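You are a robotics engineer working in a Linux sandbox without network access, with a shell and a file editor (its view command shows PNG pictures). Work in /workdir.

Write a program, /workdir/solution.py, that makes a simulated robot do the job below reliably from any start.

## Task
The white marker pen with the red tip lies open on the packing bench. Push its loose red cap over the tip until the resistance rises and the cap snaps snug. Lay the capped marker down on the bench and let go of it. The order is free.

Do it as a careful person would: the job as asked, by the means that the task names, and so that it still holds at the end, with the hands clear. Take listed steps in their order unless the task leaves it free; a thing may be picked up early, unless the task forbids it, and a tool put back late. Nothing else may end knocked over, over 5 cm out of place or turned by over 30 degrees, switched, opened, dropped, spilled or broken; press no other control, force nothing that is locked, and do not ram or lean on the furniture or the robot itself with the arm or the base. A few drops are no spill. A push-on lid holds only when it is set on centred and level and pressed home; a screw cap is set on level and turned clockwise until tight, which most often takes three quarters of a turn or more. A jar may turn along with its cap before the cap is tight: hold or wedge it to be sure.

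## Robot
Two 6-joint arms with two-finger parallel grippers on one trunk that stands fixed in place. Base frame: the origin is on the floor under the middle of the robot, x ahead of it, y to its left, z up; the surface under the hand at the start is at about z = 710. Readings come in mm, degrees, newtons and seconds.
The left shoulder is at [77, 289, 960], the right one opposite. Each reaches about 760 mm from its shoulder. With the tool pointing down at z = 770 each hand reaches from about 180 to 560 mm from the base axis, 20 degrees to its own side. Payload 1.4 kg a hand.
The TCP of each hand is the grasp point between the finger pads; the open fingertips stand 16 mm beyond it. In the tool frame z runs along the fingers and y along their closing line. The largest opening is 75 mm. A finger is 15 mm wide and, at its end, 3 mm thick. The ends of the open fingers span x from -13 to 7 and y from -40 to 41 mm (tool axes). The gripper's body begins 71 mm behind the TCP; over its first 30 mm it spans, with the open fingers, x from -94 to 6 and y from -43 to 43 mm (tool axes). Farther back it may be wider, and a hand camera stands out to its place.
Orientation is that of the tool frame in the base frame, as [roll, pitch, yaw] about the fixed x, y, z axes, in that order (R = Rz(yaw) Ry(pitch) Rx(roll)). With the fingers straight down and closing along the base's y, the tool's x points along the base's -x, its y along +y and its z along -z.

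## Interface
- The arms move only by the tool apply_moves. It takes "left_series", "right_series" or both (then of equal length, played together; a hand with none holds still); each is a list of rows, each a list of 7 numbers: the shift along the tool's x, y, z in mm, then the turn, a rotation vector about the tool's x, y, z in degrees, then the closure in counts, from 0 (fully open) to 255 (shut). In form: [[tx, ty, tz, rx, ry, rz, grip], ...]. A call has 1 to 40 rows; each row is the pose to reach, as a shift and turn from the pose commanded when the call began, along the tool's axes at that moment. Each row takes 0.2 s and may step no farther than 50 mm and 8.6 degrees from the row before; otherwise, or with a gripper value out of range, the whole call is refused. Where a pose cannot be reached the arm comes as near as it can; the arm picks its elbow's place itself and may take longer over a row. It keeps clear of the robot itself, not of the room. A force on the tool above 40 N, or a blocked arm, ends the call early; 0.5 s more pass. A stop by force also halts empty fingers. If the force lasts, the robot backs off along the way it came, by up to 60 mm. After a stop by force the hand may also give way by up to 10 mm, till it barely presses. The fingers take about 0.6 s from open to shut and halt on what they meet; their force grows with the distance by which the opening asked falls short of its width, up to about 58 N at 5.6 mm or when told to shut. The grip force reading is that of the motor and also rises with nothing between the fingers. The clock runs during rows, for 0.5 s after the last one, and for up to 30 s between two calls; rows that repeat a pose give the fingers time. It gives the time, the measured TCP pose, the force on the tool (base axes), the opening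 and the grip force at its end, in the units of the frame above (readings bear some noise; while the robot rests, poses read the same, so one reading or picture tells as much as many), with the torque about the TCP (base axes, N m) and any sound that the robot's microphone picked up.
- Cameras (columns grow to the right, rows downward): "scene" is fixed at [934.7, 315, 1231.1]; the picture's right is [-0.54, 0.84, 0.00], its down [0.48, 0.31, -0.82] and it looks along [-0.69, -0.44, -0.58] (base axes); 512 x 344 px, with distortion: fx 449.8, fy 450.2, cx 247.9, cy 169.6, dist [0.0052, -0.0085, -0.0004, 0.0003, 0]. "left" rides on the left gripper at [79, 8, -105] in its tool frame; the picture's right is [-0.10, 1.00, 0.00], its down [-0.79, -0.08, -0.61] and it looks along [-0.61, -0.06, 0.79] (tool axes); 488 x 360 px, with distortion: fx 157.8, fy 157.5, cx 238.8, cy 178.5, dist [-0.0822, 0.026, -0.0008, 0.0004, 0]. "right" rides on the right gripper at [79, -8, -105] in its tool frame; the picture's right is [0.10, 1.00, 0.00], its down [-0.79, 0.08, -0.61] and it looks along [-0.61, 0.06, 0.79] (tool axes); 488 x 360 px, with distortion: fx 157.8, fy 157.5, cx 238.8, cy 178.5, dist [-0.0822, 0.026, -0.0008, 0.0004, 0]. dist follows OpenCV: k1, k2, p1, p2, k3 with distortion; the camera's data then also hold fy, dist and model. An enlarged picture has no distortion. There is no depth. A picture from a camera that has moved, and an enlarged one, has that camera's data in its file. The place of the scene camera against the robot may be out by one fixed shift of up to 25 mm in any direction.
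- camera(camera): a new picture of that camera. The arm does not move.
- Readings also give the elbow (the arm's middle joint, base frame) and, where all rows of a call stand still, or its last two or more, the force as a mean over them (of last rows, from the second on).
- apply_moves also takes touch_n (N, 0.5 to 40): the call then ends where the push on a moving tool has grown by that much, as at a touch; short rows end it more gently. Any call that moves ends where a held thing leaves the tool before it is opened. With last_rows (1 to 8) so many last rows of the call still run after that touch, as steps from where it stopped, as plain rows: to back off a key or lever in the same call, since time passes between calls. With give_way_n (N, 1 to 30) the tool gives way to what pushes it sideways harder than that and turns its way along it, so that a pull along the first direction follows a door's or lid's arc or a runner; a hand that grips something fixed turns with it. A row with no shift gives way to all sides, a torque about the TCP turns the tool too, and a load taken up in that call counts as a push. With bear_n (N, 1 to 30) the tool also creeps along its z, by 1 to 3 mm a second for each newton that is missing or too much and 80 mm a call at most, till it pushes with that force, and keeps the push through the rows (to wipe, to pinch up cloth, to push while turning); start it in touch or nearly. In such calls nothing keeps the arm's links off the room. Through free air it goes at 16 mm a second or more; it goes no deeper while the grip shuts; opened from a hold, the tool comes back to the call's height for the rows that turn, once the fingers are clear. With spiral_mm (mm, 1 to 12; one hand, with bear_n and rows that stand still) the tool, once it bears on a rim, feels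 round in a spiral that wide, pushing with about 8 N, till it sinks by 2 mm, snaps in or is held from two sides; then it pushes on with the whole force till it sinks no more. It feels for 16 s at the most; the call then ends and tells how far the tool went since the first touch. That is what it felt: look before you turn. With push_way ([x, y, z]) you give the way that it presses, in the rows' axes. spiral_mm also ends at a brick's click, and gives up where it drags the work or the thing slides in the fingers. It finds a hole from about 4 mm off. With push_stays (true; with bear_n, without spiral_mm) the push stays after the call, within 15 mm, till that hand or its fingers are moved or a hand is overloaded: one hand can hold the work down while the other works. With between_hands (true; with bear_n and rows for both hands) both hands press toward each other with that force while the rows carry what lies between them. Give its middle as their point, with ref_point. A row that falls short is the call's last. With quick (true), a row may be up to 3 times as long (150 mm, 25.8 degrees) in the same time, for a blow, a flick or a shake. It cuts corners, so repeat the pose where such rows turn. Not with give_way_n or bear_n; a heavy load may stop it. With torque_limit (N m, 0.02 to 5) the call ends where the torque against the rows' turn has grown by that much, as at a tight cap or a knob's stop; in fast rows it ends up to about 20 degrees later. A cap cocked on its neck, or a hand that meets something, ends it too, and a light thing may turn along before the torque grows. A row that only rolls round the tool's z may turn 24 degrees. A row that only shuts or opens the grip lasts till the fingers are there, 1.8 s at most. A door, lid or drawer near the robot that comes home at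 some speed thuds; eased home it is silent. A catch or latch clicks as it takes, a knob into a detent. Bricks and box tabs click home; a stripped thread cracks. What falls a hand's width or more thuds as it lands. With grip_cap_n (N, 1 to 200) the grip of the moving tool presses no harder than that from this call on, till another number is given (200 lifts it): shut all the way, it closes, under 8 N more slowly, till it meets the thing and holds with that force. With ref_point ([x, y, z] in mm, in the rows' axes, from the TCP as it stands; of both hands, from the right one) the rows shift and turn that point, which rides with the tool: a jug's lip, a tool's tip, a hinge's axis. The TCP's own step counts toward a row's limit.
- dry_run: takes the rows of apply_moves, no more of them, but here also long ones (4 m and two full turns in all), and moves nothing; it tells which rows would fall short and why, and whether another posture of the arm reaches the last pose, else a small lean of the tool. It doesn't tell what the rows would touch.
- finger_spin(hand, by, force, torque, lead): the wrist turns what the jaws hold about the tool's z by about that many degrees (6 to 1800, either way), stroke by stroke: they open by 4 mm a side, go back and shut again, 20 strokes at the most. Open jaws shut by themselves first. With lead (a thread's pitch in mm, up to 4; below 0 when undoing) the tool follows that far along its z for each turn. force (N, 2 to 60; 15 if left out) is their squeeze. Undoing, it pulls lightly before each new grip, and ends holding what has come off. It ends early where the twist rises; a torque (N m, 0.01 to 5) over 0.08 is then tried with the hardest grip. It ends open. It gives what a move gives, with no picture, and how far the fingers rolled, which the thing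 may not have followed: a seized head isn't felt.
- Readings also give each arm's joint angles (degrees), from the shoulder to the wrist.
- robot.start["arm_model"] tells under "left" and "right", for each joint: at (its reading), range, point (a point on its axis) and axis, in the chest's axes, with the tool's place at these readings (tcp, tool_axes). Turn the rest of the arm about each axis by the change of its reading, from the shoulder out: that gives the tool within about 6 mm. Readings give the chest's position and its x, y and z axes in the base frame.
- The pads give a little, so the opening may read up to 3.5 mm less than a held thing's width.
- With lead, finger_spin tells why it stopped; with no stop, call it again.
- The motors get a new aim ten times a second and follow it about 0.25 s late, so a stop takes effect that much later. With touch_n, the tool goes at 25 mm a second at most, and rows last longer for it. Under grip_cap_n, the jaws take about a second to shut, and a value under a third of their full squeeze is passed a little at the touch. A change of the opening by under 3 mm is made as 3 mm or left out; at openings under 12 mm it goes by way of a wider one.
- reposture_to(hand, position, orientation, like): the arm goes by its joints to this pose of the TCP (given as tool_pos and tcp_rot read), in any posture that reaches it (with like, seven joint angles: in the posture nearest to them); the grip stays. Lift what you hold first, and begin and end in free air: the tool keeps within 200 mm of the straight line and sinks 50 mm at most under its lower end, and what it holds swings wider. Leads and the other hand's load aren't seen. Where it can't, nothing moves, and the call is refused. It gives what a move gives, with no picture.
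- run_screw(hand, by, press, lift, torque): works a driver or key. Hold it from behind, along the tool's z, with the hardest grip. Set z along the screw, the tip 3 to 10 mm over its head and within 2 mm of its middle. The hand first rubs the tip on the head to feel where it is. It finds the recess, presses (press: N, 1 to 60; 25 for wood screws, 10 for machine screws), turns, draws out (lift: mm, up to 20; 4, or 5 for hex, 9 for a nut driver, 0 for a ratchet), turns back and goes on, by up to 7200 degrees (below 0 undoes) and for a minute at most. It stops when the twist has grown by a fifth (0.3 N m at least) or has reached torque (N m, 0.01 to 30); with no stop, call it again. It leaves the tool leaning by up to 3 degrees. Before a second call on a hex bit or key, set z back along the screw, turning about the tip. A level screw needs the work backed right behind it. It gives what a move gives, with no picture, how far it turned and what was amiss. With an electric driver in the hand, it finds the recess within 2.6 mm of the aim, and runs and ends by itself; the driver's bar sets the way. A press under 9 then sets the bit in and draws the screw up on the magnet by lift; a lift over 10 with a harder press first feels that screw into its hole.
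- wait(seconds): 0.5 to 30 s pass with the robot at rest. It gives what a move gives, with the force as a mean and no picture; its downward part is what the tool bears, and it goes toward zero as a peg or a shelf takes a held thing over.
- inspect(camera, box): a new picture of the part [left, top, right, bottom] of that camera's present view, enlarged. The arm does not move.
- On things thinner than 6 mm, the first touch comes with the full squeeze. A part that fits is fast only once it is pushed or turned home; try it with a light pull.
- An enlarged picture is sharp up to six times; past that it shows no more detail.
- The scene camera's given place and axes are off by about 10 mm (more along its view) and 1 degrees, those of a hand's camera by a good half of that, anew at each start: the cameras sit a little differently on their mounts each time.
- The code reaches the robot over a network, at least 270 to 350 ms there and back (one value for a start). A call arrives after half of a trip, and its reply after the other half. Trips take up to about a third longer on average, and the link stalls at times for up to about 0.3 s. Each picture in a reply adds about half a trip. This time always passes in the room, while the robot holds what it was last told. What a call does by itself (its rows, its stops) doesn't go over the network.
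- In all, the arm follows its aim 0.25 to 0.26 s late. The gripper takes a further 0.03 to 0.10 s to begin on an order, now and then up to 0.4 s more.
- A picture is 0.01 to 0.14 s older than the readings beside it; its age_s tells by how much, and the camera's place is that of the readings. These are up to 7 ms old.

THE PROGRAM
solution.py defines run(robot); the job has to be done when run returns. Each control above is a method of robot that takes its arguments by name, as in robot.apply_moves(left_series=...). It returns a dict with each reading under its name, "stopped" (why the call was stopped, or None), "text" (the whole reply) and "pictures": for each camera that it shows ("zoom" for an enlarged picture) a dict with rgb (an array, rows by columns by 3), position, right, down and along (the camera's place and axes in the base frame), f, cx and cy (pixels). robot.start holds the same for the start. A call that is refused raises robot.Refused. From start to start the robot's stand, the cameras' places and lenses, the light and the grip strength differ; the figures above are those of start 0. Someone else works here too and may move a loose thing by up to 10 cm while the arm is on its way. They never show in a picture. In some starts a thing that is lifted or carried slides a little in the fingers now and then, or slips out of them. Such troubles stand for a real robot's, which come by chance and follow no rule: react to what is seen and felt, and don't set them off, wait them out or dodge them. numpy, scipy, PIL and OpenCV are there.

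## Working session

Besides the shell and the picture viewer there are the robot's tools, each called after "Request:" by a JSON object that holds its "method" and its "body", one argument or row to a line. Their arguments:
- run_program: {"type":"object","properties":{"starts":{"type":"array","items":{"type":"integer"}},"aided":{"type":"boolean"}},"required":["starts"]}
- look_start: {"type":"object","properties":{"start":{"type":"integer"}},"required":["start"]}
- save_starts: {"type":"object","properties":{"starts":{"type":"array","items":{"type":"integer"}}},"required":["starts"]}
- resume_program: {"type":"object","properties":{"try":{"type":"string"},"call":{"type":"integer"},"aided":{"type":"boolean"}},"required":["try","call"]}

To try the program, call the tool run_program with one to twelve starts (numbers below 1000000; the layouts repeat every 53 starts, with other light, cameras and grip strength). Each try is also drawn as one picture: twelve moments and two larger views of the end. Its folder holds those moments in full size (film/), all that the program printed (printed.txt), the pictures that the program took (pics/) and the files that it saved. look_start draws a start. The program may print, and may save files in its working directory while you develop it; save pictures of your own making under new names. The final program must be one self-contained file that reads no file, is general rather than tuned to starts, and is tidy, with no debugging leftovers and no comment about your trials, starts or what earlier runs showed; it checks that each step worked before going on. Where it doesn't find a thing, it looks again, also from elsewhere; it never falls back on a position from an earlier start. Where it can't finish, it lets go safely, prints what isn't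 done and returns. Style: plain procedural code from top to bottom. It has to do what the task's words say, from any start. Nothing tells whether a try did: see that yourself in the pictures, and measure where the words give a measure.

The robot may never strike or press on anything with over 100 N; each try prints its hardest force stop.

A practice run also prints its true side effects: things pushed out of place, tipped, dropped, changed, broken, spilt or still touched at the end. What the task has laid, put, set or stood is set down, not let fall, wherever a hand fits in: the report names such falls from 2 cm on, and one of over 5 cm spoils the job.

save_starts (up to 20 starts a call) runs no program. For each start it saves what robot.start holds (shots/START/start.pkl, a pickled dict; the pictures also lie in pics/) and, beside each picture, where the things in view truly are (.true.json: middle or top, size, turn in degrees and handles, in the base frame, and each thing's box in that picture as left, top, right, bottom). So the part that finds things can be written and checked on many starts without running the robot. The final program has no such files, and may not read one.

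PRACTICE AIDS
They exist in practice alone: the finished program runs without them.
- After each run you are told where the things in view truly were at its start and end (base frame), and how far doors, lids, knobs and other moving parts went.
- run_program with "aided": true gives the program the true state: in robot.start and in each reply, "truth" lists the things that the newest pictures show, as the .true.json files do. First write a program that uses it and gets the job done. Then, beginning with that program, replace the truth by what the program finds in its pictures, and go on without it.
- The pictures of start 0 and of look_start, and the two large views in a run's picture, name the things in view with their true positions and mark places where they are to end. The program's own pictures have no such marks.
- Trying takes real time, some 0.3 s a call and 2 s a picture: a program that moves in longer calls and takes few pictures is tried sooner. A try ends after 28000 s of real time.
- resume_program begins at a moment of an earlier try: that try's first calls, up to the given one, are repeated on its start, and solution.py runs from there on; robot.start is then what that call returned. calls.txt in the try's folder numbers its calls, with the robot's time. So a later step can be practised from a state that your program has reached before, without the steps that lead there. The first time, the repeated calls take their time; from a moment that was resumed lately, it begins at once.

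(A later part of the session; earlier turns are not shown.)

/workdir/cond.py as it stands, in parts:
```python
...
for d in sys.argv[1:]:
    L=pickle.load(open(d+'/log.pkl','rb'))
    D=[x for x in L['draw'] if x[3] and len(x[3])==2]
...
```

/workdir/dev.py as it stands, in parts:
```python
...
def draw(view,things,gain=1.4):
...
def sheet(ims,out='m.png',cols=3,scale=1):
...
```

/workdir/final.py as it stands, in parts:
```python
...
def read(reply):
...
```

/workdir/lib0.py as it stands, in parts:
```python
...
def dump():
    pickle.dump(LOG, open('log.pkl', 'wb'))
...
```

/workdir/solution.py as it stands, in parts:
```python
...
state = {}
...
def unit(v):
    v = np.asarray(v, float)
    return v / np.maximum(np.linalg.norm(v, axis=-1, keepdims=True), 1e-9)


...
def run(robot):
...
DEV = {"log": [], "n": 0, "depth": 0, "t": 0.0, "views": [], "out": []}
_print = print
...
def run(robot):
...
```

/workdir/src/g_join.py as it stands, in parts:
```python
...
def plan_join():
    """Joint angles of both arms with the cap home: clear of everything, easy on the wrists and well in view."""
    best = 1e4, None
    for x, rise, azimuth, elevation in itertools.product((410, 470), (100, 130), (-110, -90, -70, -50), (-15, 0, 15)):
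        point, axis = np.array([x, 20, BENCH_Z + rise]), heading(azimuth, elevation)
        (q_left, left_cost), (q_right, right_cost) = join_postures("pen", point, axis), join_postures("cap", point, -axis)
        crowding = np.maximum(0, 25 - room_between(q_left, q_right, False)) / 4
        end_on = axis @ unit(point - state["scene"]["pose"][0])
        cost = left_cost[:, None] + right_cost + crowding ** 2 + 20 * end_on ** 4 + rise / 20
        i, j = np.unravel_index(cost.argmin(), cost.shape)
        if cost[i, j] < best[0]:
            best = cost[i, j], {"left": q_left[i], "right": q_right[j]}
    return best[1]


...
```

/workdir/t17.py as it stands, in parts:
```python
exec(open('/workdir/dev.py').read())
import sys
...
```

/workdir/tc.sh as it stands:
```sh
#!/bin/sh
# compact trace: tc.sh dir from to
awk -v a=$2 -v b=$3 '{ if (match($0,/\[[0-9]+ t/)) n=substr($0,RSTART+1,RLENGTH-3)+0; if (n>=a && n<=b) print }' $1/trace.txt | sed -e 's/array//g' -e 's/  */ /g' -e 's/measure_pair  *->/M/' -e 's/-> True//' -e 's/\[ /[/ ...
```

Request:
{"method": "run_program", "body": {
  "starts": [1,3,24,28,29,30],
  "aided": true
}}

```text
start 1: the program ran to its end; ended at 138 s after 66 calls; force stops 0; side effects: none; picture: runs/015_start1/film.png
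truly, at the start (base frame, mm): marker pen middle [601.0, 40.0, 719.0], turned 180.0 degrees; packing bench top [840.0, -55.0, 710.0], turned 180.0 degrees; marker cap middle [440.0, 79.0, 733.0], turned 180.0 degrees; paper strip middle [383.0, -265.0, 711.0], its own corners [[388.0, -246.0, 710.0], [373.0, -283.0, 710.0], [378.0, -285.0, 710.0], [393.0, -248.0, 710.0]], 100% lying open; small carton middle [403.0, -374.0, 755.0], turned -180.0 degrees; fragile label middle [265.0, -351.0, 713.0], turned -169.0 degrees; sheet end middle [309.0, -372.0, 712.0], turned to 0.0 degrees (shut -120.0, open 120.0); sheet end middle [306.0, -382.0, 712.0], turned to 0.0 degrees (shut -120.0, open 120.0); label sheet middle [226.0, -389.0, 712.0], turned -169.0 degrees; fragile label middle [175.0, -369.0, 713.0], turned -169.0 degrees; label sheet middle [221.0, -388.0, 712.0], turned -176.0 degrees; small carton middle [522.0, -370.0, 755.0], turned 179.0 degrees; fragile label middle [268.0, -414.0, 712.0], turned -176.0 degrees; sheet end middle [309.0, -422.0, 711.0], turned to 0.0 degrees (shut -120.0, open 120.0); sheet end middle [319.0, -426.0, 710.0], turned to -0.0 degrees (shut -120.0, open 120.0); label sheet middle [224.0, -419.0, 711.0], turned -2.0 degrees
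truly, at the end (base frame, mm): marker pen middle [597.0, 41.0, 719.0], turned -170.0 degrees; packing bench top [840.0, -55.0, 710.0], turned 180.0 degrees; small carton middle [403.0, -374.0, 755.0], turned -180.0 degrees; paper strip middle [383.0, -265.0, 711.0], its own corners [[388.0, -246.0, 710.0], [373.0, -283.0, 710.0], [378.0, -285.0, 710.0], [393.0, -248.0, 710.0]], 100% lying open; fragile label middle [265.0, -351.0, 713.0], turned -169.0 degrees; sheet end middle [309.0, -372.0, 712.0], turned to 0.0 degrees (shut -120.0, open 120.0); sheet end middle [306.0, -382.0, 712.0], turned to 0.0 degrees (shut -120.0, open 120.0); label sheet middle [226.0, -389.0, 712.0], turned -169.0 degrees; fragile label middle [268.0, -414.0, 712.0], turned -176.0 degrees; sheet end middle [309.0, -422.0, 711.0], turned to 0.0 degrees (shut -120.0, open 120.0); sheet end middle [319.0, -426.0, 710.0], turned to -0.0 degrees (shut -120.0, open 120.0); fragile label middle [175.0, -369.0, 713.0], turned -169.0 degrees; fragile label middle [268.0, -450.0, 711.0], turned -2.0 degrees; fragile label middle [279.0, -454.0, 711.0], turned -1.0 degrees; small carton middle [522.0, -370.0, 755.0], turned 179.0 degrees; sheet end middle [143.0, -406.0, 712.0], turned to 0.0 degrees (shut -120.0, open 120.0)
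truly, parts that move: sheet end turns from -120 (shut) to 120 (open) degrees: 0 at the start, 0 to 0 on the way, 0 at the end; sheet end turns from -120 (shut) to 120 (open) degrees: 0 at the start, 0 to 0 on the way, 0 at the end; sheet end turns from -120 (shut) to 120 (open) degrees: 0 at the start, 0 to 0 on the way, 0 at the end; sheet end turns from -120 (shut) to 120 (open) degrees: -0 at the start, -0 to -0 on the way, -0 at the end; packing carton right flap turns from -90 (shut) to 60 (open) degrees: 5 at the start, 5 to 5 on the way, 5 at the end; sheet end turns from -120 (shut) to 120 (open) degrees: 0 at the start, 0 to 0 on the way, 0 at the end; packing carton front flap turns from -90 (shut) to 60 (open) degrees: 6 at the start, 6 to 6 on the way, 6 at the end; packing carton back flap turns from -90 (shut) to 60 (open) degrees: 4 at the start, 4 to 4 on the way, 4 at the end
scenario none
Done: the marker is capped and lies on the bench.
calls 66 t 136.7 real 114
steps: pick_up/cap:held pick_up/pen:held push_home:True join:True set_down:True measures 5

start 3: the program ran to its end; ended at 148 s after 69 calls; force stops 0; side effects: none; picture: runs/015_start3/film.png
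truly, at the start (base frame, mm): marker pen middle [651.0, -10.0, 719.0], turned 180.0 degrees; packing bench top [890.0, -105.0, 710.0], turned 180.0 degrees; marker cap middle [490.0, 29.0, 733.0], turned 180.0 degrees; paper strip middle [433.0, -315.0, 711.0], its own corners [[438.0, -296.0, 710.0], [423.0, -333.0, 710.0], [428.0, -335.0, 710.0], [443.0, -298.0, 710.0]], 100% lying open; fragile label middle [315.0, -401.0, 713.0], turned -169.0 degrees; sheet end middle [359.0, -422.0, 712.0], turned to 0.0 degrees (shut -120.0, open 120.0); small carton middle [453.0, -424.0, 755.0], turned -180.0 degrees; fragile label middle [225.0, -419.0, 713.0], turned -169.0 degrees; label sheet middle [276.0, -439.0, 712.0], turned -169.0 degrees; label sheet middle [271.0, -438.0, 712.0], turned -176.0 degrees; fragile label middle [318.0, -464.0, 712.0], turned -176.0 degrees; sheet end middle [186.0, -444.0, 712.0], turned to 0.0 degrees (shut -120.0, open 120.0); label sheet middle [274.0, -469.0, 711.0], turned -2.0 degrees; sheet end middle [193.0, -456.0, 712.0], turned to 0.0 degrees (shut -120.0, open 120.0); label sheet middle [284.0, -474.0, 710.0], turned -1.0 degrees; sheet end middle [359.0, -472.0, 711.0], turned to 0.0 degrees (shut -120.0, open 120.0)
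truly, at the end (base frame, mm): marker pen middle [651.0, -13.0, 719.0], turned 29.0 degrees; packing bench top [890.0, -105.0, 710.0], turned 180.0 degrees; fragile label middle [315.0, -401.0, 713.0], turned -169.0 degrees; paper strip middle [433.0, -315.0, 711.0], its own corners [[438.0, -296.0, 710.0], [423.0, -333.0, 710.0], [428.0, -335.0, 710.0], [443.0, -298.0, 710.0]], 100% lying open; sheet end middle [359.0, -422.0, 712.0], turned to 0.0 degrees (shut -120.0, open 120.0); fragile label middle [225.0, -419.0, 713.0], turned -169.0 degrees; label sheet middle [276.0, -439.0, 712.0], turned -169.0 degrees; label sheet middle [271.0, -438.0, 712.0], turned -176.0 degrees; sheet end middle [356.0, -432.0, 712.0], turned to 0.0 degrees (shut -120.0, open 120.0); small carton middle [453.0, -424.0, 755.0], turned -180.0 degrees; fragile label middle [318.0, -464.0, 712.0], turned -176.0 degrees; label sheet middle [274.0, -469.0, 711.0], turned -2.0 degrees; label sheet middle [284.0, -474.0, 710.0], turned -1.0 degrees; sheet end middle [186.0, -444.0, 712.0], turned to 0.0 degrees (shut -120.0, open 120.0); sheet end middle [359.0, -472.0, 711.0], turned to 0.0 degrees (shut -120.0, open 120.0); sheet end middle [369.0, -476.0, 710.0], turned to -0.0 degrees (shut -120.0, open 120.0)
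truly, parts that move: sheet end turns from -120 (shut) to 120 (open) degrees: 0 at the start, 0 to 0 on the way, 0 at the end; sheet end turns from -120 (shut) to 120 (open) degrees: 0 at the start, 0 to 0 on the way, 0 at the end; sheet end turns from -120 (shut) to 120 (open) degrees: 0 at the start, 0 to 0 on the way, 0 at the end; sheet end turns from -120 (shut) to 120 (open) degrees: 0 at the start, 0 to 0 on the way, 0 at the end; sheet end turns from -120 (shut) to 120 (open) degrees: -0 at the start, -0 to -0 on the way, -0 at the end; packing carton right flap turns from -90 (shut) to 60 (open) degrees: 5 at the start, 5 to 5 on the way, 5 at the end; packing carton front flap turns from -90 (shut) to 60 (open) degrees: 6 at the start, 6 to 6 on the way, 6 at the end; sheet end turns from -120 (shut) to 120 (open) degrees: 0 at the start, 0 to 0 on the way, 0 at the end
scenario penSlide,8,10
Done: the marker is capped and lies on the bench.
calls 69 t 146.7 real 117
steps: pick_up/cap:held pick_up/pen:held push_home:True join:True set_down:True measures 6

start 24: the program ran to its end; ended at 330 s after 153 calls; force stops 0; side effects: none; picture: runs/015_start24/film.png
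truly, at the start (base frame, mm): marker pen middle [651.0, -10.0, 719.0], turned 180.0 degrees; marker cap middle [490.0, 29.0, 733.0], turned 180.0 degrees; paper strip middle [433.0, -315.0, 711.0], its own corners [[438.0, -296.0, 710.0], [423.0, -333.0, 710.0], [428.0, -335.0, 710.0], [443.0, -298.0, 710.0]], 100% lying open; fragile label middle [315.0, -401.0, 713.0], turned -169.0 degrees; small carton middle [453.0, -424.0, 755.0], turned -180.0 degrees; sheet end middle [359.0, -422.0, 712.0], turned to 0.0 degrees (shut -120.0, open 120.0); fragile label middle [225.0, -419.0, 713.0], turned -169.0 degrees; sheet end middle [356.0, -432.0, 712.0], turned to 0.0 degrees (shut -120.0, open 120.0); label sheet middle [276.0, -439.0, 712.0], turned -169.0 degrees; label sheet middle [271.0, -438.0, 712.0], turned -176.0 degrees; fragile label middle [318.0, -464.0, 712.0], turned -176.0 degrees; sheet end middle [186.0, -444.0, 712.0], turned to 0.0 degrees (shut -120.0, open 120.0); label sheet middle [274.0, -469.0, 711.0], turned -2.0 degrees
truly, at the end (base frame, mm): marker pen middle [661.0, -3.0, 719.0], turned -150.0 degrees; packing bench top [890.0, -105.0, 710.0], turned 180.0 degrees; fragile label middle [315.0, -401.0, 713.0], turned -169.0 degrees; paper strip middle [433.0, -315.0, 711.0], its own corners [[438.0, -296.0, 710.0], [423.0, -333.0, 710.0], [428.0, -335.0, 710.0], [443.0, -298.0, 710.0]], 100% lying open; sheet end middle [359.0, -422.0, 712.0], turned to 0.0 degrees (shut -120.0, open 120.0); fragile label middle [225.0, -419.0, 713.0], turned -169.0 degrees; label sheet middle [276.0, -439.0, 712.0], turned -169.0 degrees; label sheet middle [271.0, -438.0, 712.0], turned -176.0 degrees; sheet end middle [356.0, -432.0,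 712.0], turned to 0.0 degrees (shut -120.0, open 120.0); small carton middle [453.0, -424.0, 755.0], turned -180.0 degrees; fragile label middle [318.0, -464.0, 712.0], turned -176.0 degrees; label sheet middle [274.0, -469.0, 711.0], turned -2.0 degrees; label sheet middle [284.0, -474.0, 710.0], turned -1.0 degrees; sheet end middle [186.0, -444.0, 712.0], turned to 0.0 degrees (shut -120.0, open 120.0); sheet end middle [359.0, -472.0, 711.0], turned to 0.0 degrees (shut -120.0, open 120.0); sheet end middle [369.0, -476.0, 710.0], turned to -0.0 degrees (shut -120.0, open 120.0)
truly, parts that move: sheet end turns from -120 (shut) to 120 (open) degrees: 0 at the start, 0 to 0 on the way, 0 at the end; sheet end turns from -120 (shut) to 120 (open) degrees: 0 at the start, 0 to 0 on the way, 0 at the end; sheet end turns from -120 (shut) to 120 (open) degrees: 0 at the start, 0 to 0 on the way, 0 at the end; sheet end turns from -120 (shut) to 120 (open) degrees: 0 at the start, 0 to 0 on the way, 0 at the end; sheet end turns from -120 (shut) to 120 (open) degrees: 0 at the start, 0 to 0 on the way, 0 at the end; sheet end turns from -120 (shut) to 120 (open) degrees: -0 at the start, -0 to -0 on the way, -0 at the end; packing carton right flap turns from -90 (shut) to 60 (open) degrees: 5 at the start, 5 to 5 on the way, 5 at the end; packing carton front flap turns from -90 (shut) to 60 (open) degrees: 6 at the start, 6 to 6 on the way, 6 at the end
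scenario capSlide,5,-12
Done: the marker is capped and lies on the bench.
calls 153 t 329.1 real 288
steps: pick_up/cap:held pick_up/pen:held push_home:False join:False push_home:False push_home:False push_home:False join:False push_home:True join:True set_down:True measures 22

start 28: the program ran to its end; ended at 562 s after 236 calls; force stops 3, the hardest at 40 N; side effects: none; picture: runs/015_start28/film.png
truly, at the start (base frame, mm): marker pen middle [601.0, -10.0, 719.0], turned 180.0 degrees; packing bench top [840.0, -105.0, 710.0], turned 180.0 degrees; paper strip middle [383.0, -315.0, 711.0], its own corners [[388.0, -296.0, 710.0], [373.0, -333.0, 710.0], [378.0, -335.0, 710.0], [393.0, -298.0, 710.0]], 100% lying open; marker cap middle [440.0, 29.0, 733.0], turned 180.0 degrees; small carton middle [403.0, -424.0, 755.0], turned -180.0 degrees; small carton middle [522.0, -420.0, 755.0], turned 179.0 degrees; fragile label middle [265.0, -401.0, 713.0], turned -169.0 degrees; sheet end middle [309.0, -422.0, 712.0], turned to 0.0 degrees (shut -120.0, open 120.0); sheet end middle [306.0, -432.0, 712.0], turned to 0.0 degrees (shut -120.0, open 120.0); sheet end middle [309.0, -472.0, 711.0], turned to 0.0 degrees (shut -120.0, open 120.0); sheet end middle [319.0, -476.0, 710.0], turned to -0.0 degrees (shut -120.0, open 120.0); label sheet middle [226.0, -439.0, 712.0], turned -169.0 degrees; label sheet middle [221.0, -438.0, 712.0], turned -176.0 degrees; fragile label middle [268.0, -464.0, 712.0], turned -176.0 degrees; small carton middle [634.0, -421.0, 755.0], turned 179.0 degrees; fragile label middle [175.0, -419.0, 713.0], turned -169.0 degrees
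truly, at the end (base frame, mm): marker pen middle [608.0, -6.0, 719.0], turned -168.0 degrees; packing bench top [840.0, -105.0, 710.0], turned 180.0 degrees; paper strip middle [383.0, -315.0, 711.0], its own corners [[388.0, -296.0, 710.0], [373.0, -333.0, 710.0], [378.0, -335.0, 710.0], [393.0, -298.0, 710.0]], 100% lying open; fragile label middle [265.0, -401.0, 713.0], turned -169.0 degrees; small carton middle [403.0, -424.0, 755.0], turned -180.0 degrees; sheet end middle [309.0, -422.0, 712.0], turned to 0.0 degrees (shut -120.0, open 120.0); sheet end middle [306.0, -432.0, 712.0], turned to 0.0 degrees (shut -120.0, open 120.0); label sheet middle [226.0, -439.0, 712.0], turned -169.0 degrees; label sheet middle [221.0, -438.0, 712.0], turned -176.0 degrees; fragile label middle [175.0, -419.0, 713.0], turned -169.0 degrees; fragile label middle [268.0, -464.0, 712.0], turned -176.0 degrees; sheet end middle [309.0, -472.0, 711.0], turned to 0.0 degrees (shut -120.0, open 120.0); sheet end middle [319.0, -476.0, 710.0], turned to -0.0 degrees (shut -120.0, open 120.0); label sheet middle [234.0, -474.0, 710.0], turned -1.0 degrees; fragile label middle [268.0, -500.0, 711.0], turned -2.0 degrees; fragile label middle [279.0, -504.0, 711.0], turned -1.0 degrees
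truly, parts that move: sheet end turns from -120 (shut) to 120 (open) degrees: 0 at the start, 0 to 0 on the way, 0 at the end; sheet end turns from -120 (shut) to 120 (open) degrees: 0 at the start, 0 to 0 on the way, 0 at the end; sheet end turns from -120 (shut) to 120 (open) degrees: 0 at the start, 0 to 0 on the way, 0 at the end; sheet end turns from -120 (shut) to 120 (open) degrees: -0 at the start, -0 to -0 on the way, -0 at the end; sheet end turns from -120 (shut) to 120 (open) degrees: 0 at the start, 0 to 0 on the way, 0 at the end; sheet end turns from -120 (shut) to 120 (open) degrees: 0 at the start, 0 to 0 on the way, 0 at the end; sheet end turns from -120 (shut) to 120 (open) degrees: 0 at the start, 0 to 0 on the way, 0 at the end; packing carton right flap turns from -90 (shut) to 60 (open) degrees: 5 at the start, 5 to 5 on the way, 5 at the end
scenario capRepeat,8,1
! FAULT drop right from [448.5  52.6 780.8] call 21
! call 35 STOPPED stopped in row 37 (right hand): the force on the tool passed its limit at 40 N (the readings are from after the stop); the commanded pose is now the measured one
! FAULT drop right from [511.7  -7.1 741.2] call 37
! FAULT drop right from [421.5  24.2 786.4] call 56
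! FAULT drop right from [393.7 -47.1 806.9] call 75
! call 90 STOPPED stopped in row 32 (right hand): the force on the tool passed its limit at 40 N (the readings are from after the stop); the commanded pose is now the measured one
! FAULT drop right from [486.3  -6.6 764.8] call 92
! FAULT drop right from [441.2 -68.8 802.5] call 108
! FAULT drop right from [368.1  -9.1 794.5] call 125
! FAULT drop right from [455.3 -51.7 812.5] call 143
! call 150 STOPPED stopped in row 5 (right hand): the force on the tool passed its limit at 40 N (the readings are from after the stop); the commanded pose is now the measured one
! call 222 STOPPED stopped in row 6 (right hand): the arm was blocked; the commanded pose is now the measured one
Done: the marker is capped and lies on the bench.
calls 236 t 561.0 real 368
steps: pick_up/cap:held pick_up/cap:held pick_up/cap:held pick_up/cap:held pick_up/cap:held pick_up/cap:held pick_up/cap:held pick_up/cap:held pick_up/cap:out of pick_up/cap:held set_down:True pick_up/cap:held pick_up/pen:held push_home:True join:True set_down:True measures 4

start 29: the program ran to its end; ended at 573 s after 252 calls; force stops 0; side effects: none; picture: runs/015_start29/film.png
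truly, at the start (base frame, mm): marker pen middle [601.0, 40.0, 719.0], turned 180.0 degrees; packing bench top [840.0, -55.0, 710.0], turned 180.0 degrees; marker cap middle [440.0, 79.0, 733.0], turned 180.0 degrees; paper strip middle [383.0, -265.0, 711.0], its own corners [[388.0, -246.0, 710.0], [373.0, -283.0, 710.0], [378.0, -285.0, 710.0], [393.0, -248.0, 710.0]], 100% lying open; small carton middle [403.0, -374.0, 755.0], turned -180.0 degrees; fragile label middle [265.0, -351.0, 713.0], turned -169.0 degrees; sheet end middle [309.0, -372.0, 712.0], turned to 0.0 degrees (shut -120.0, open 120.0); sheet end middle [306.0, -382.0, 712.0], turned to 0.0 degrees (shut -120.0, open 120.0); fragile label middle [175.0, -369.0, 713.0], turned -169.0 degrees; label sheet middle [226.0, -389.0, 712.0], turned -169.0 degrees; label sheet middle [221.0, -388.0, 712.0], turned -176.0 degrees; small carton middle [522.0, -370.0, 755.0], turned 179.0 degrees; fragile label middle [268.0, -414.0, 712.0], turned -176.0 degrees; sheet end middle [309.0, -422.0, 711.0], turned to 0.0 degrees (shut -120.0, open 120.0); sheet end middle [319.0, -426.0, 710.0], turned to -0.0 degrees (shut -120.0, open 120.0); label sheet middle [224.0, -419.0, 711.0], turned -2.0 degrees
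truly, at the end (base frame, mm): marker pen middle [587.0, 35.0, 719.0], turned 8.0 degrees; packing bench top [840.0, -55.0, 710.0], turned 180.0 degrees; small carton middle [403.0, -374.0, 755.0], turned -180.0 degrees; fragile label middle [265.0, -351.0, 713.0], turned -169.0 degrees; paper strip middle [383.0, -265.0, 711.0], its own corners [[388.0, -246.0, 710.0], [373.0, -283.0, 710.0], [378.0, -285.0, 710.0], [393.0, -248.0, 710.0]], 100% lying open; sheet end middle [309.0, -372.0, 712.0], turned to 0.0 degrees (shut -120.0, open 120.0); sheet end middle [306.0, -382.0, 712.0], turned to 0.0 degrees (shut -120.0, open 120.0); label sheet middle [226.0, -389.0, 712.0], turned -169.0 degrees; label sheet middle [221.0, -388.0, 712.0], turned -176.0 degrees; fragile label middle [268.0, -414.0, 712.0], turned -176.0 degrees; sheet end middle [309.0, -422.0, 711.0], turned to 0.0 degrees (shut -120.0, open 120.0); fragile label middle [175.0, -369.0, 713.0], turned -169.0 degrees; sheet end middle [319.0, -426.0, 710.0], turned to -0.0 degrees (shut -120.0, open 120.0); label sheet middle [224.0, -419.0, 711.0], turned -2.0 degrees; label sheet middle [234.0, -424.0, 710.0], turned -1.0 degrees; fragile label middle [268.0, -450.0, 711.0], turned -2.0 degrees
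truly, parts that move: sheet end turns from -120 (shut) to 120 (open) degrees: 0 at the start, 0 to 0 on the way, 0 at the end; sheet end turns from -120 (shut) to 120 (open) degrees: 0 at the start, 0 to 0 on the way, 0 at the end; sheet end turns from -120 (shut) to 120 (open) degrees: 0 at the start, 0 to 0 on the way, 0 at the end; sheet end turns from -120 (shut) to 120 (open) degrees: -0 at the start, -0 to -0 on the way, -0 at the end; sheet end turns from -120 (shut) to 120 (open) degrees: 0 at the start, 0 to 0 on the way, 0 at the end; sheet end turns from -120 (shut) to 120 (open) degrees: 0 at the start, 0 to 0 on the way, 0 at the end; sheet end turns from -120 (shut) to 120 (open) degrees: 0 at the start, 0 to 0 on the way, 0 at the end; packing carton right flap turns from -90 (shut) to 60 (open) degrees: 5 at the start, 5 to 5 on the way, 5 at the end
scenario capRepeat,8,2
! FAULT drop right from [407.  -49.8 812.3] call 22
! FAULT drop right from [403.3 -99.4 785.2] call 40
! FAULT drop right from [429.2  12.4 791.7] call 57
! FAULT drop right from [422.8 -63.3 789.4] call 74
! FAULT drop right from [422.   38.7 794.5] call 91
! FAULT drop right from [401.8  39.1 805.2] call 108
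! FAULT drop right from [445.6  -3.3 812.9] call 127
! FAULT drop right from [501.9 -27.1 809.1] call 146
Done: the marker is capped and lies on the bench.
calls 252 t 571.4 real 371
steps: pick_up/cap:held pick_up/cap:held pick_up/cap:held pick_up/cap:held pick_up/cap:held pick_up/cap:held pick_up/cap:held pick_up/cap:held pick_up/cap:out of pick_up/cap:held set_down:True pick_up/cap:held pick_up/pen:held push_home:True join:True set_down:True measures 5

start 30: the program ran to its end; ended at 548 s after 284 calls; force stops 0; side effects: none; picture: runs/015_start30/film.png
truly, at the start (base frame, mm): marker pen middle [601.0, -10.0, 719.0], turned 180.0 degrees; packing bench top [840.0, -105.0, 710.0], turned 180.0 degrees; marker cap middle [440.0, 29.0, 733.0], turned 180.0 degrees; paper strip middle [383.0, -315.0, 711.0], its own corners [[388.0, -296.0, 710.0], [373.0, -333.0, 710.0], [378.0, -335.0, 710.0], [393.0, -298.0, 710.0]], 100% lying open; fragile label middle [265.0, -401.0, 713.0], turned -169.0 degrees; small carton middle [403.0, -424.0, 755.0], turned -180.0 degrees; sheet end middle [309.0, -422.0, 712.0], turned to 0.0 degrees (shut -120.0, open 120.0); sheet end middle [306.0, -432.0, 712.0], turned to 0.0 degrees (shut -120.0, open 120.0); fragile label middle [175.0, -419.0, 713.0], turned -169.0 degrees; label sheet middle [226.0, -439.0, 712.0], turned -169.0 degrees; label sheet middle [221.0, -438.0, 712.0], turned -176.0 degrees; small carton middle [522.0, -420.0, 755.0], turned 179.0 degrees; fragile label middle [268.0, -464.0, 712.0], turned -176.0 degrees; sheet end middle [309.0, -472.0, 711.0], turned to 0.0 degrees (shut -120.0, open 120.0); sheet end middle [319.0, -476.0, 710.0], turned to -0.0 degrees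 (shut -120.0, open 120.0); label sheet middle [224.0, -469.0, 711.0], turned -2.0 degrees
truly, at the end (base frame, mm): marker pen middle [407.0, -117.0, 719.0], turned 149.0 degrees; packing bench top [840.0, -105.0, 710.0], turned 180.0 degrees; paper strip middle [383.0, -315.0, 711.0], its own corners [[388.0, -296.0, 710.0], [373.0, -333.0, 710.0], [378.0, -335.0, 710.0], [393.0, -298.0, 710.0]], 100% lying open; small carton middle [403.0, -424.0, 755.0], turned -180.0 degrees; fragile label middle [265.0, -401.0, 713.0], turned -169.0 degrees; sheet end middle [309.0, -422.0, 712.0], turned to 0.0 degrees (shut -120.0, open 120.0); sheet end middle [306.0, -432.0, 712.0], turned to 0.0 degrees (shut -120.0, open 120.0); label sheet middle [226.0, -439.0, 712.0], turned -169.0 degrees; label sheet middle [221.0, -438.0, 712.0], turned -176.0 degrees; fragile label middle [175.0, -419.0, 713.0], turned -169.0 degrees; fragile label middle [268.0, -464.0, 712.0], turned -176.0 degrees; sheet end middle [309.0, -472.0, 711.0], turned to 0.0 degrees (shut -120.0, open 120.0); sheet end middle [319.0, -476.0, 710.0], turned to -0.0 degrees (shut -120.0, open 120.0); label sheet middle [224.0, -469.0, 711.0], turned -2.0 degrees; label sheet middle [234.0, -474.0, 710.0], turned -1.0 degrees; fragile label middle [268.0, -500.0, 711.0], turned -2.0 degrees
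truly, parts that move: sheet end turns from -120 (shut) to 120 (open) degrees: 0 at the start, 0 to 0 on the way, 0 at the end; sheet end turns from -120 (shut) to 120 (open) degrees: 0 at the start, 0 to 0 on the way, 0 at the end; sheet end turns from -120 (shut) to 120 (open) degrees: 0 at the start, 0 to 0 on the way, 0 at the end; sheet end turns from -120 (shut) to 120 (open) degrees: -0 at the start, -0 to -0 on the way, -0 at the end; sheet end turns from -120 (shut) to 120 (open) degrees: 0 at the start, 0 to 0 on the way, 0 at the end; sheet end turns from -120 (shut) to 120 (open) degrees: 0 at the start, 0 to 0 on the way, 0 at the end; sheet end turns from -120 (shut) to 120 (open) degrees: 0 at the start, 0 to 0 on the way, 0 at the end
scenario penRepeat,6,3
! FAULT drop left from [382.1 -58.  802.3] call 21
! FAULT drop left from [440.3 -74.9 804.9] call 38
! FAULT drop left from [432.4  -9.8 807.3] call 55
! FAULT drop left from [469.7 -41.5 767.9] call 73
! FAULT drop left from [485.   -1.5 789.9] call 91
! FAULT drop left from [423.7 -87.5 796.1] call 109
Not done: the cap isn't on the marker.
calls 284 t 547.4 real 361
steps: pick_up/pen:held pick_up/pen:held pick_up/pen:held pick_up/pen:held pick_up/pen:held pick_up/pen:held pick_up/cap:held pick_up/pen:missed pick_up/pen:missed pick_up/pen:missed pick_up/pen:missed pick_up/pen:missed pick_up/pen:missed pick_up/pen:missed pick_up/pen:missed pick_up/pen:missed pick_up/pen:missed set_down:True measures 0
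```

```bash
cd /workdir && for s in 1 3; do grep -E "plan_join|measure_pair" runs/015_start$s/trace.txt | sed -e 's/  */ /g' -e 's/inhand.* F / F /' | cut -c1-170; done; echo == 24; ./tc.sh runs/015_start24 33 125 260 | sed -e 's/inhand \[[^]]*\]//' | grep -v "thread_on\|travel" | cut -c1-190
```

```text
 [32 t60] plan_join -> {left: [ 20. 22.1 135.9 -25.3 42.5 -53.6], right: [ 21.4 38.1 131. -48.4 47.9 83.5]} 
 [37 t74] measure_pair -> az-89.5 el11.5 az90.6 el-14.6 ov 0.91 0.86 ov 0.92 0.22 MISFIT (77.0 2.6 3.1) 1view  F [-2.4 0. 1.9] TRUEGAP 76.0
 [40 t80] measure_pair -> az-87.1 el10.4 az90.9 el-11.5 ov 0.94 0.84 ov 0.91 0.22 MISFIT (47.3 2.8 2.3) 1view  F [-1.8 -1.9 2.3] TRUEGAP 47.9
 [43 t85] measure_pair -> az-88.2 el11.2 az92.5 el-9.8 ov 0.94 0.81 ov 0.92 0.30 MISFIT (23.5 2.7 1.5)  F [-3.8 -1.5 3.9] TRUEGAP 36.6
 [46 t90] measure_pair -> az-88.3 el10.9 az93.1 el-13.7 ov 0.93 0.86 ov 0.66 0.33 MISFIT (18.6 1.3 3.1)  F [-2.1 -2.2 1.3] TRUEGAP 20.1
 [49 t94] measure_pair -> az-88.3 el11.2 az91.3 el-11.7 ov 0.99 0.86 ov 0.76 0.33 MISFIT (4.0 0.7 0.6)  F [-0.5 -0.8 2.7] TRUEGAP 10.8
 [32 t60] plan_join -> {left: [ 16.4 25.3 132.8 -22.2 33.9 -53.8], right: [ 21.2 38.7 131. -50.3 47. 81.7]} 
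 [37 t75] measure_pair -> az-90.0 el17.5 az88.8 el-15.1 ov 0.81 0.90 ov 0.99 0.14 MISFIT (74.4 11.5 2.6) 1view  F [-2.6 -1.5 3.1] TRUEGAP 86.5
 [40 t80] measure_pair -> az-89.8 el17.6 az89.4 el-17.4 ov 0.85 0.90 ov 0.99 0.21 MISFIT (53.0 1.8 0.8) 1view  F [-3.8 -1.8 2.1] TRUEGAP 62.0
 [43 t86] measure_pair -> az-90.4 el19.9 az87.9 el-18.5 ov 0.95 0.90 ov 0.98 0.26 MISFIT (47.7 12.8 2.1)  F [-2.4 -1.3 1.4] TRUEGAP 48.6
 [46 t92] measure_pair -> az-88.0 el19.2 az91.0 el-19.6 ov 0.95 0.90 ov 1.00 0.24 MISFIT (47.3 1.3 1.1) 1view  F [-2.7 -0.2 2.3] TRUEGAP 45.9
 [49 t97] measure_pair -> az-86.3 el18.7 az92.8 el-19.0 ov 0.96 0.91 ov 0.98 0.24 MISFIT (40.0 1.5 0.9) 1view  F [-1.6 -0.9 2.1] TRUEGAP 37.7
 [52 t103] measure_pair -> az-86.5 el19.1 az94.1 el-18.8 ov 0.99 0.90 ov 0.74 0.23 MISFIT (11.3 0.5 0.6) 1view  F [-2.7 -2.5 2.6] TRUEGAP 11.1
== 24
 [34 t65] reach left 10  q [23.9 75.2 44.5 14.5 70.3 -34.5] F [2.8 -0.6 -3.2] w 16.4 err [-0.7 -0.1 -0.9] [0.2 0.2 -0. ]
[34 t65] pick_up left pen -> held 
 [34 t65] plan_join -> {left: [17. 34. 129.2 -40.1 38.8 -75.7], right: [20. 44.3 125.5 -57.2 52. 90.1]} 
 [39 t80] M az-109.5 el13.9 az66.5 el-17.5 ov 0.81 0.93 ov 0.62 0.29 MISFIT (65.4 14.7 5.3) 1view  -49 [0.1 0.8 1.1] 6 F [-1.1 -1.2 2.3] TRUEGAP 96.1
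 [42 t86] M az-108.3 el12.5 az70.4 el-14.5 ov 0.82 0.91 ov 0.89 0.17 MISFIT (51.6 3.2 2.4) 1view  -47 [0. 1.1 1. ] 6 F [-2.9 -0.5 4.6] TRUEGAP 79.6
 [45 t92] M az-108.1 el14.3 az70.2 el-12.6 ov 0.91 0.92 ov 0.90 0.24 MISFIT (44.1 4.1 2.4) 1view  -49 [-0. 1.1 3. ] 4 F [-2.5 -1.9 3.6] TRUEGAP 66.6
 [48 t97] M az-101.4 el12.3 az73.1 el-14.0 ov 0.95 0.92 ov 0.94 0.25 MISFIT (43.8 11.1 5.7)  -42 [-0.1 1.1 2. ] 5 F [0.1 -0.4 -2.8] TRUEGAP 58.9
 [51 t103] M az-103.7 el13.0 az79.6 el-11.6 ov 0.94 0.93 ov 0.92 0.23 MISFIT (59.3 4.4 3.5) 1view  -44 [-0.5 1.1 1.9] 6 F [-1.1 1.2 0.7] TRUEGAP 62.2
 [54 t109] M az-100.9 el12.6 az76.4 el-13.3 ov 0.95 0.94 ov 0.89 0.30 MISFIT (27.4 2.0 2.7)  -42 [-0.9 1.1 2.7] 6 F [-0.9 -1.2 0.5] TRUEGAP 42.4
 [57 t114] M az-100.7 el12.7 az80.4 el-12.2 ov 0.99 0.93 ov 0.74 0.45 MISFIT (15.0 3.3 1.1)  -42 [-1.3 1.2 2.8] 8 F [-2.1 -1.3 2.5] TRUEGAP 29.5
push [([-1.6, 5.4, -1.3]), ([-2.7, -6.2, 3.7])] gap -12.1
push [([1.9, 11.3, -3.9]), ([-5.5, -13.3, 4.8])] gap -17.9
push [([2.8, 17.7, -3. ]), ([-5.1, -18.2, 4.9])] gap -24.3
push [([-0.4, -0.7, 1.8]), ([-0.6, 0.3, 1. ])] gap -10.4
push [([-0.1, -0.9, 0.8]), ([2. , 1.2, -0.1])] gap 14.7
push [([0.1, 1.9, -0.7]), ([0.6, -1.5, -0.5])] gap 13.3
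 [63 t129] push_home -> False 
 [65 t129] M az-98.2 el10.4 az76.6 el-13.0 ov 0.97 0.94 ov 0.64 0.48 MISFIT (17.2 3.0 5.7)  -41 [-0.4 0.9 3. ] 6 F [0.6 -1.5 -0.5] TRUEGAP 30.9
 [68 t134] M az-99.3 el7.6 az82.7 el-10.4 ov 0.94 0.94 ov 0.87 0.27 MISFIT (30.7 2.2 3.5)  -39 [-0.3 1.1 1.7] 6 F [-1.9 0. 2. ] TRUEGAP 49.5
 [71 t139] M az-98.7 el7.8 az85.8 el-6.7 ov 0.90 0.94 ov 0.68 0.46 MISFIT (17.0 3.9 4.7)  -38 [-2.5 1.3 1.6] 11 F [-4.4 -2.8 3.7] TRUEGAP 35.7
[72 t144] join -> False 
 [72 t144] plan_join -> {left: [13. 40. 129.5 -45.4 23.3 -79.8], right: [22.2 47.1 126.9 -61. 32.9 -82.4]} 
 [79 t169] M az-106.8 el14.6 az67.9 el-17.1 ov 0.88 0.89 ov 0.86 0.41 MISFIT (76.3 21.4 5.7)  -35 [-3.3 0.5 4.3] 14 F [-2.4 -1.8 2.3] TRUEGAP 80.7
 [82 t176] M az-108.4 el15.0 az72.3 el-14.3 ov 0.98 0.90 ov 0.87 0.40 MISFIT (48.8 2.7 1.0)  -37 [-3.1 0.9 2.9] 14 F [-1. -1.2 2.3] TRUEGAP 56.1
 [85 t181] M az-109.6 el15.5 az72.1 el-14.9 ov 0.97 0.90 ov 0.87 0.40 MISFIT (36.1 1.5 1.7)  -38 [-2.5 0.9 2. ] 14 F [-1.9 -1.9 2. ] TRUEGAP 43.3
 [88 t185] M az-109.4 el15.3 az71.2 el-17.1 ov 0.99 0.84 ov 0.74 0.51 MISFIT (17.1 2.1 1.9)  -38 [-0.6 -0.1 -0.8] 14 F [-1.2 -1.4 2.8] TRUEGAP 20.1
 [91 t189] M az-109.0 el14.9 az70.4 el-15.5 ov 0.99 0.83 ov 0.61 0.52 MISFIT (13.1 0.0 0.9)  -37 [-0.1 -0. -1.9] 14 F [-0.6 -1.5 2.3] TRUEGAP 12.1
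push [([2.2, 6.5, -4.7]), ([-3.3, -8.2, 4.6])] gap -4.3
push [([4.8, 12.4, -5.3]), ([-5.5, -15.2, 5.9])] gap -8.6
push [([5.6, 15.6, -8.7]), ([-7.4, -20.1, 5.8])] gap -11.6
push [([-2.2, 2. , 0.9]), ([0.1, -0.5, 2. ])] gap -1.2
push [([-1.9, -2.3, 2.4]), ([2.5, 2.2, -2.1])] gap 3.8
 [97 t203] closed_up -> False TRUEGAP 0.4
push [([0.2, 1.5, 0.1]), ([-0.6, -1.3, 1.9])] gap -1.8
 [98 t205] push_home -> False 
 [100 t205] M az-109.7 el15.8 az71.3 el-14.4 ov 1.00 0.84 ov 0.57 0.39 MISFIT (-2.7 0.2 1.7)  -38 [-0.1 -0.1 -1. ] 14 F [-0.6 -1.3 1.9] TRUEGAP 0.4
push [([0.7, 5.8, -2.6]), ([0.1, -5.2, -1. ])] gap -6.2
push [([3.2, 10.2, -7.4]), ([-4.4, -12.9, 2.1])] gap -9.8
push [([7.6, 16.4, -10.1]), ([-7.9, -19.2, 4.4])] gap -14.2
push [([-3. , 0.6, -1.9]), ([0.6, -0.3, -0.5])] gap -3.1
push [([-3.2, -3.6, 0.9]), ([0.8, 3.1, -0.5])] gap 2.5
 [106 t219] closed_up -> False TRUEGAP -0.5
push [([-1.7, 0.6, 0.7]), ([-0.7, -2.1, 1.9])] gap -3.4
 [107 t221] push_home -> False 
 [109 t221] M az-111.0 el15.6 az69.0 el-13.7 ov 1.00 0.84 ov 0.58 0.40 MISFIT (-4.5 0.5 2.0)  -38 [-2.6 0.9 1.9] 15 F [-0.7 -2.1 1.9] TRUEGAP -0.5
push [([1.2, 3.7, -3.7]), ([1. , -4.2, -1.9])] gap -8.1
push [([4.7, 9.7, -5.9]), ([-1.6, -10.5, 0.1])] gap -11.9
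push [([9.4, 17.4, -8. ]), ([-5.9, -17.2, 3.2])] gap -15.0
push [([-1.2, 1.6, 1.3]), ([-0.3, -0.4, 0.3])] gap -4.5
push [([-2.4, -2.6, 1.3]), ([2.2, 2.8, -1.8])] gap 0.7
 [115 t234] closed_up -> False TRUEGAP -0.3
push [([-1. , 0.9, 0.9]), ([0.6, -0.9, -0.2])] gap -4.5
 [116 t236] push_home -> False 
 [118 t236] M az-111.3 el16.5 az69.0 el-14.7 ov 1.00 0.88 ov 0.59 0.40 MISFIT (-3.4 0.4 1.8)  -38 [-2.7 1. 2.4] 15 F [0.6 -0.9 -0.2] TRUEGAP 0.1
[119 t242] join -> False 
 [119 t242] plan_join -> {left: [22.2 20.4 139. -36. 40.5 -52.4], right: [19.2 42.4 127.3 -50.2 38.3 81.9]} 
 [125 t264] M az-85.4 el8.2 az94.2 el-13.0 ov 0.88 0.91 ov 0.93 0.28 MISFIT (58.8 21.7 4.8)  -30 [-5.2 1.4 4.3] 19 F [0.8 -1.7 2. ] TRUEGAP 69.8
```

```bash
cd /workdir && cat > ov3.py <<'E'
# python3 ov3.py cols run:n,n,n run:n,n : overlays of chosen calls (run may be a replay pkl)
import sys
exec(open('/workdir/dev.py').read())
ims=[]
for a in sys.argv[2:]:
    d,ns=a.split(':'); ns=[int(x) for x in ns.split(',')]
    L=pickle.load(open(d if d.endswith('pkl') else 'runs/'+d+'/log.pkl','rb'))
    for n,cam,v,things in L['draw']:
        if n in ns:
            im=draw(dict(v,edges=[]),things); cv2.putText(im,'%s %d %s'%(d.split('start')[1],n,cam),(5,20),0,.7,(0,255,255),2); ims.append(im)
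cols=int(sys.argv[1])
sheet(ims,cols=cols,scale=min(1,3/cols))
E
python3 ov3.py 4 015_start1:42,43,48,49 015_start24:38,39,53,54,56,57,97,106
```

```text
(no output)
```

View /workdir/m.png

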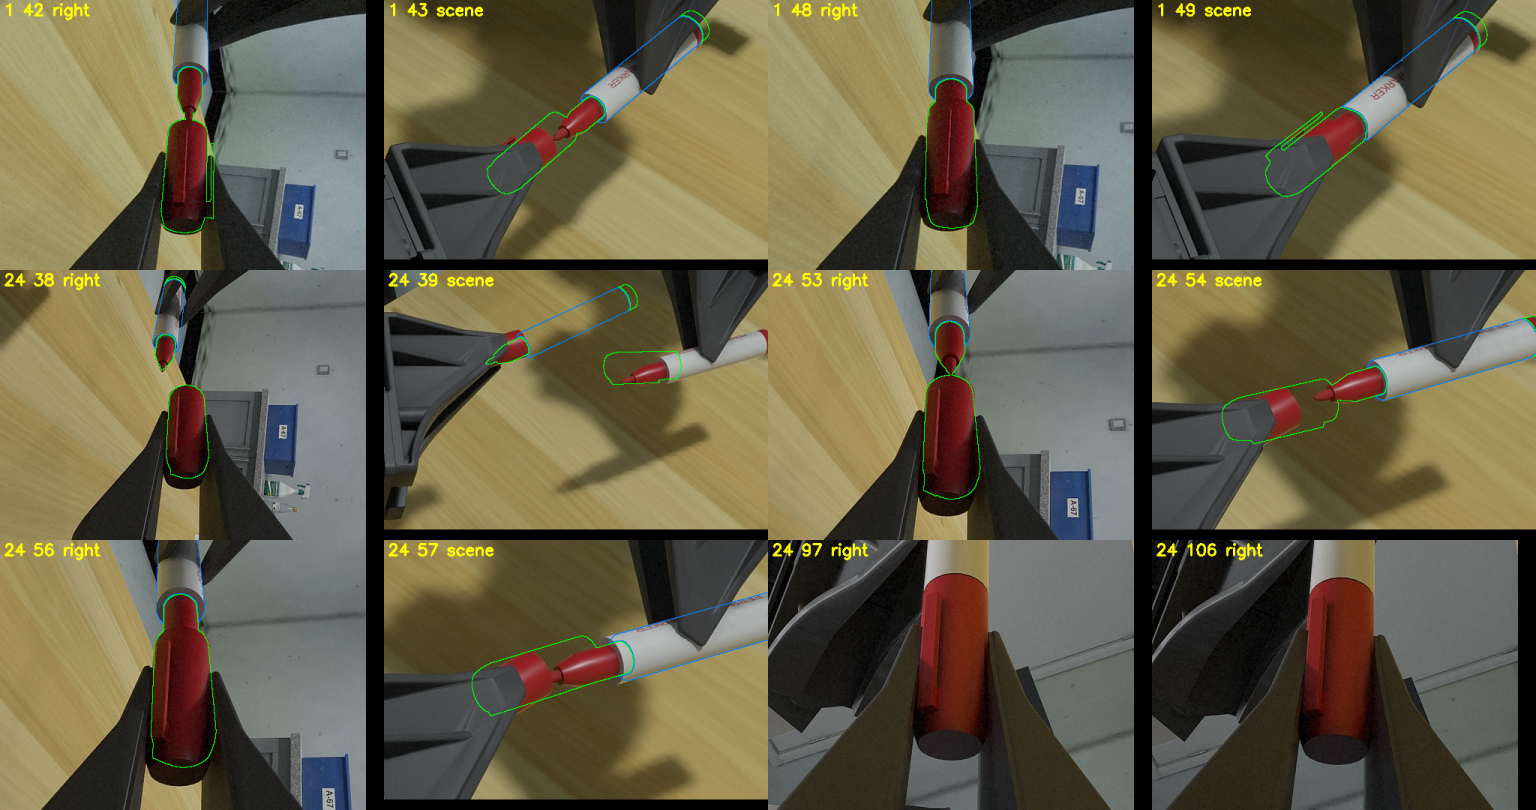

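```bash
cd /workdir && python3 - <<'E'
s=open('/workdir/src/g_join.py').read()
s=s.replace('''        end_on = axis @ unit(point - state["scene"]["pose"][0])
''','').replace(' + 20 * end_on ** 4','')
open('/workdir/src/g_join.py','w').write(s)
E
cat > mkjoin.py <<'E'
# python3 mkjoin.py rundir : runs that try's own solution on its log; saves the state before each measurement of the pair
import sys,pickle,os,copy
d=sys.argv[1]
exec(open(d+'/solution.py').read())
class Diverged(BaseException): pass
class Fake:
    class Refused(Exception): pass
    def __init__(s,L): s.L=L['log']; s.start=L['start']; s.i=0
    def __getattr__(s,name):
        def call(**kw):
            if s.i>=len(s.L) or s.L[s.i][1]!=name or s.L[s.i][2].get('camera')!=kw.get('camera'): raise Diverged()
            s.i+=1
            return s.L[s.i-1][3]
        return call
L=pickle.load(open(d+'/log.pkl','rb')); F=Fake(L); OUT=[]
def snap(kind,f):
    def g(*a,**k):
        st=copy.deepcopy({x:y for x,y in state.items() if x!='views'}); i=F.i
        r=f(*a,**k)
        OUT.append(dict(kind=kind,state=st,calls=L['log'][i:F.i],search=bool(k.get('search') or (len(a)>1 and a[1] is True)),truth={x:DEV.get(x) for x in('pen','cap')},n=F.i))
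        return r
    return g
measure_pair=snap('pair',measure_pair); closed_up=snap('closed',closed_up)
os.chdir('/tmp')
try: run(F)
except Diverged: _print('diverged',F.i)
pickle.dump(OUT,open('/workdir/joins/%s.pkl'%os.path.basename(d),'wb'))
_print(d,len(OUT))
E
mkdir -p joins; time (ls -d runs/012_* runs/013_* runs/014_* runs/015_start{1,3,24,28,29} | OMP_NUM_THREADS=1 OPENBLAS_NUM_THREADS=1 xargs -P 2 -I{} sh -c 'python3 mkjoin.py {} 2>&1 | tail -1' | tr '\n' ' ')
```

```text
runs/012_start10 5 runs/012_start12 5 runs/012_start11 17 runs/012_start13 5 runs/012_start16 5 runs/012_start5 5 runs/012_start14 27 runs/012_start9 5 runs/013_start17 5 runs/013_start18 6 runs/013_start19 5 runs/013_start22 6 runs/013_start23 6 runs/013_start38 5 runs/014_start20 5 runs/014_start21 6 runs/014_start25 5 runs/014_start24 13 runs/014_start27 5 runs/014_start26 5 runs/015_start1 6 runs/015_start24 26 runs/015_start28 5 runs/015_start3 7 runs/015_start29 6 
real	6m8.314s
user	11m47.340s
sys	0m5.996s
```

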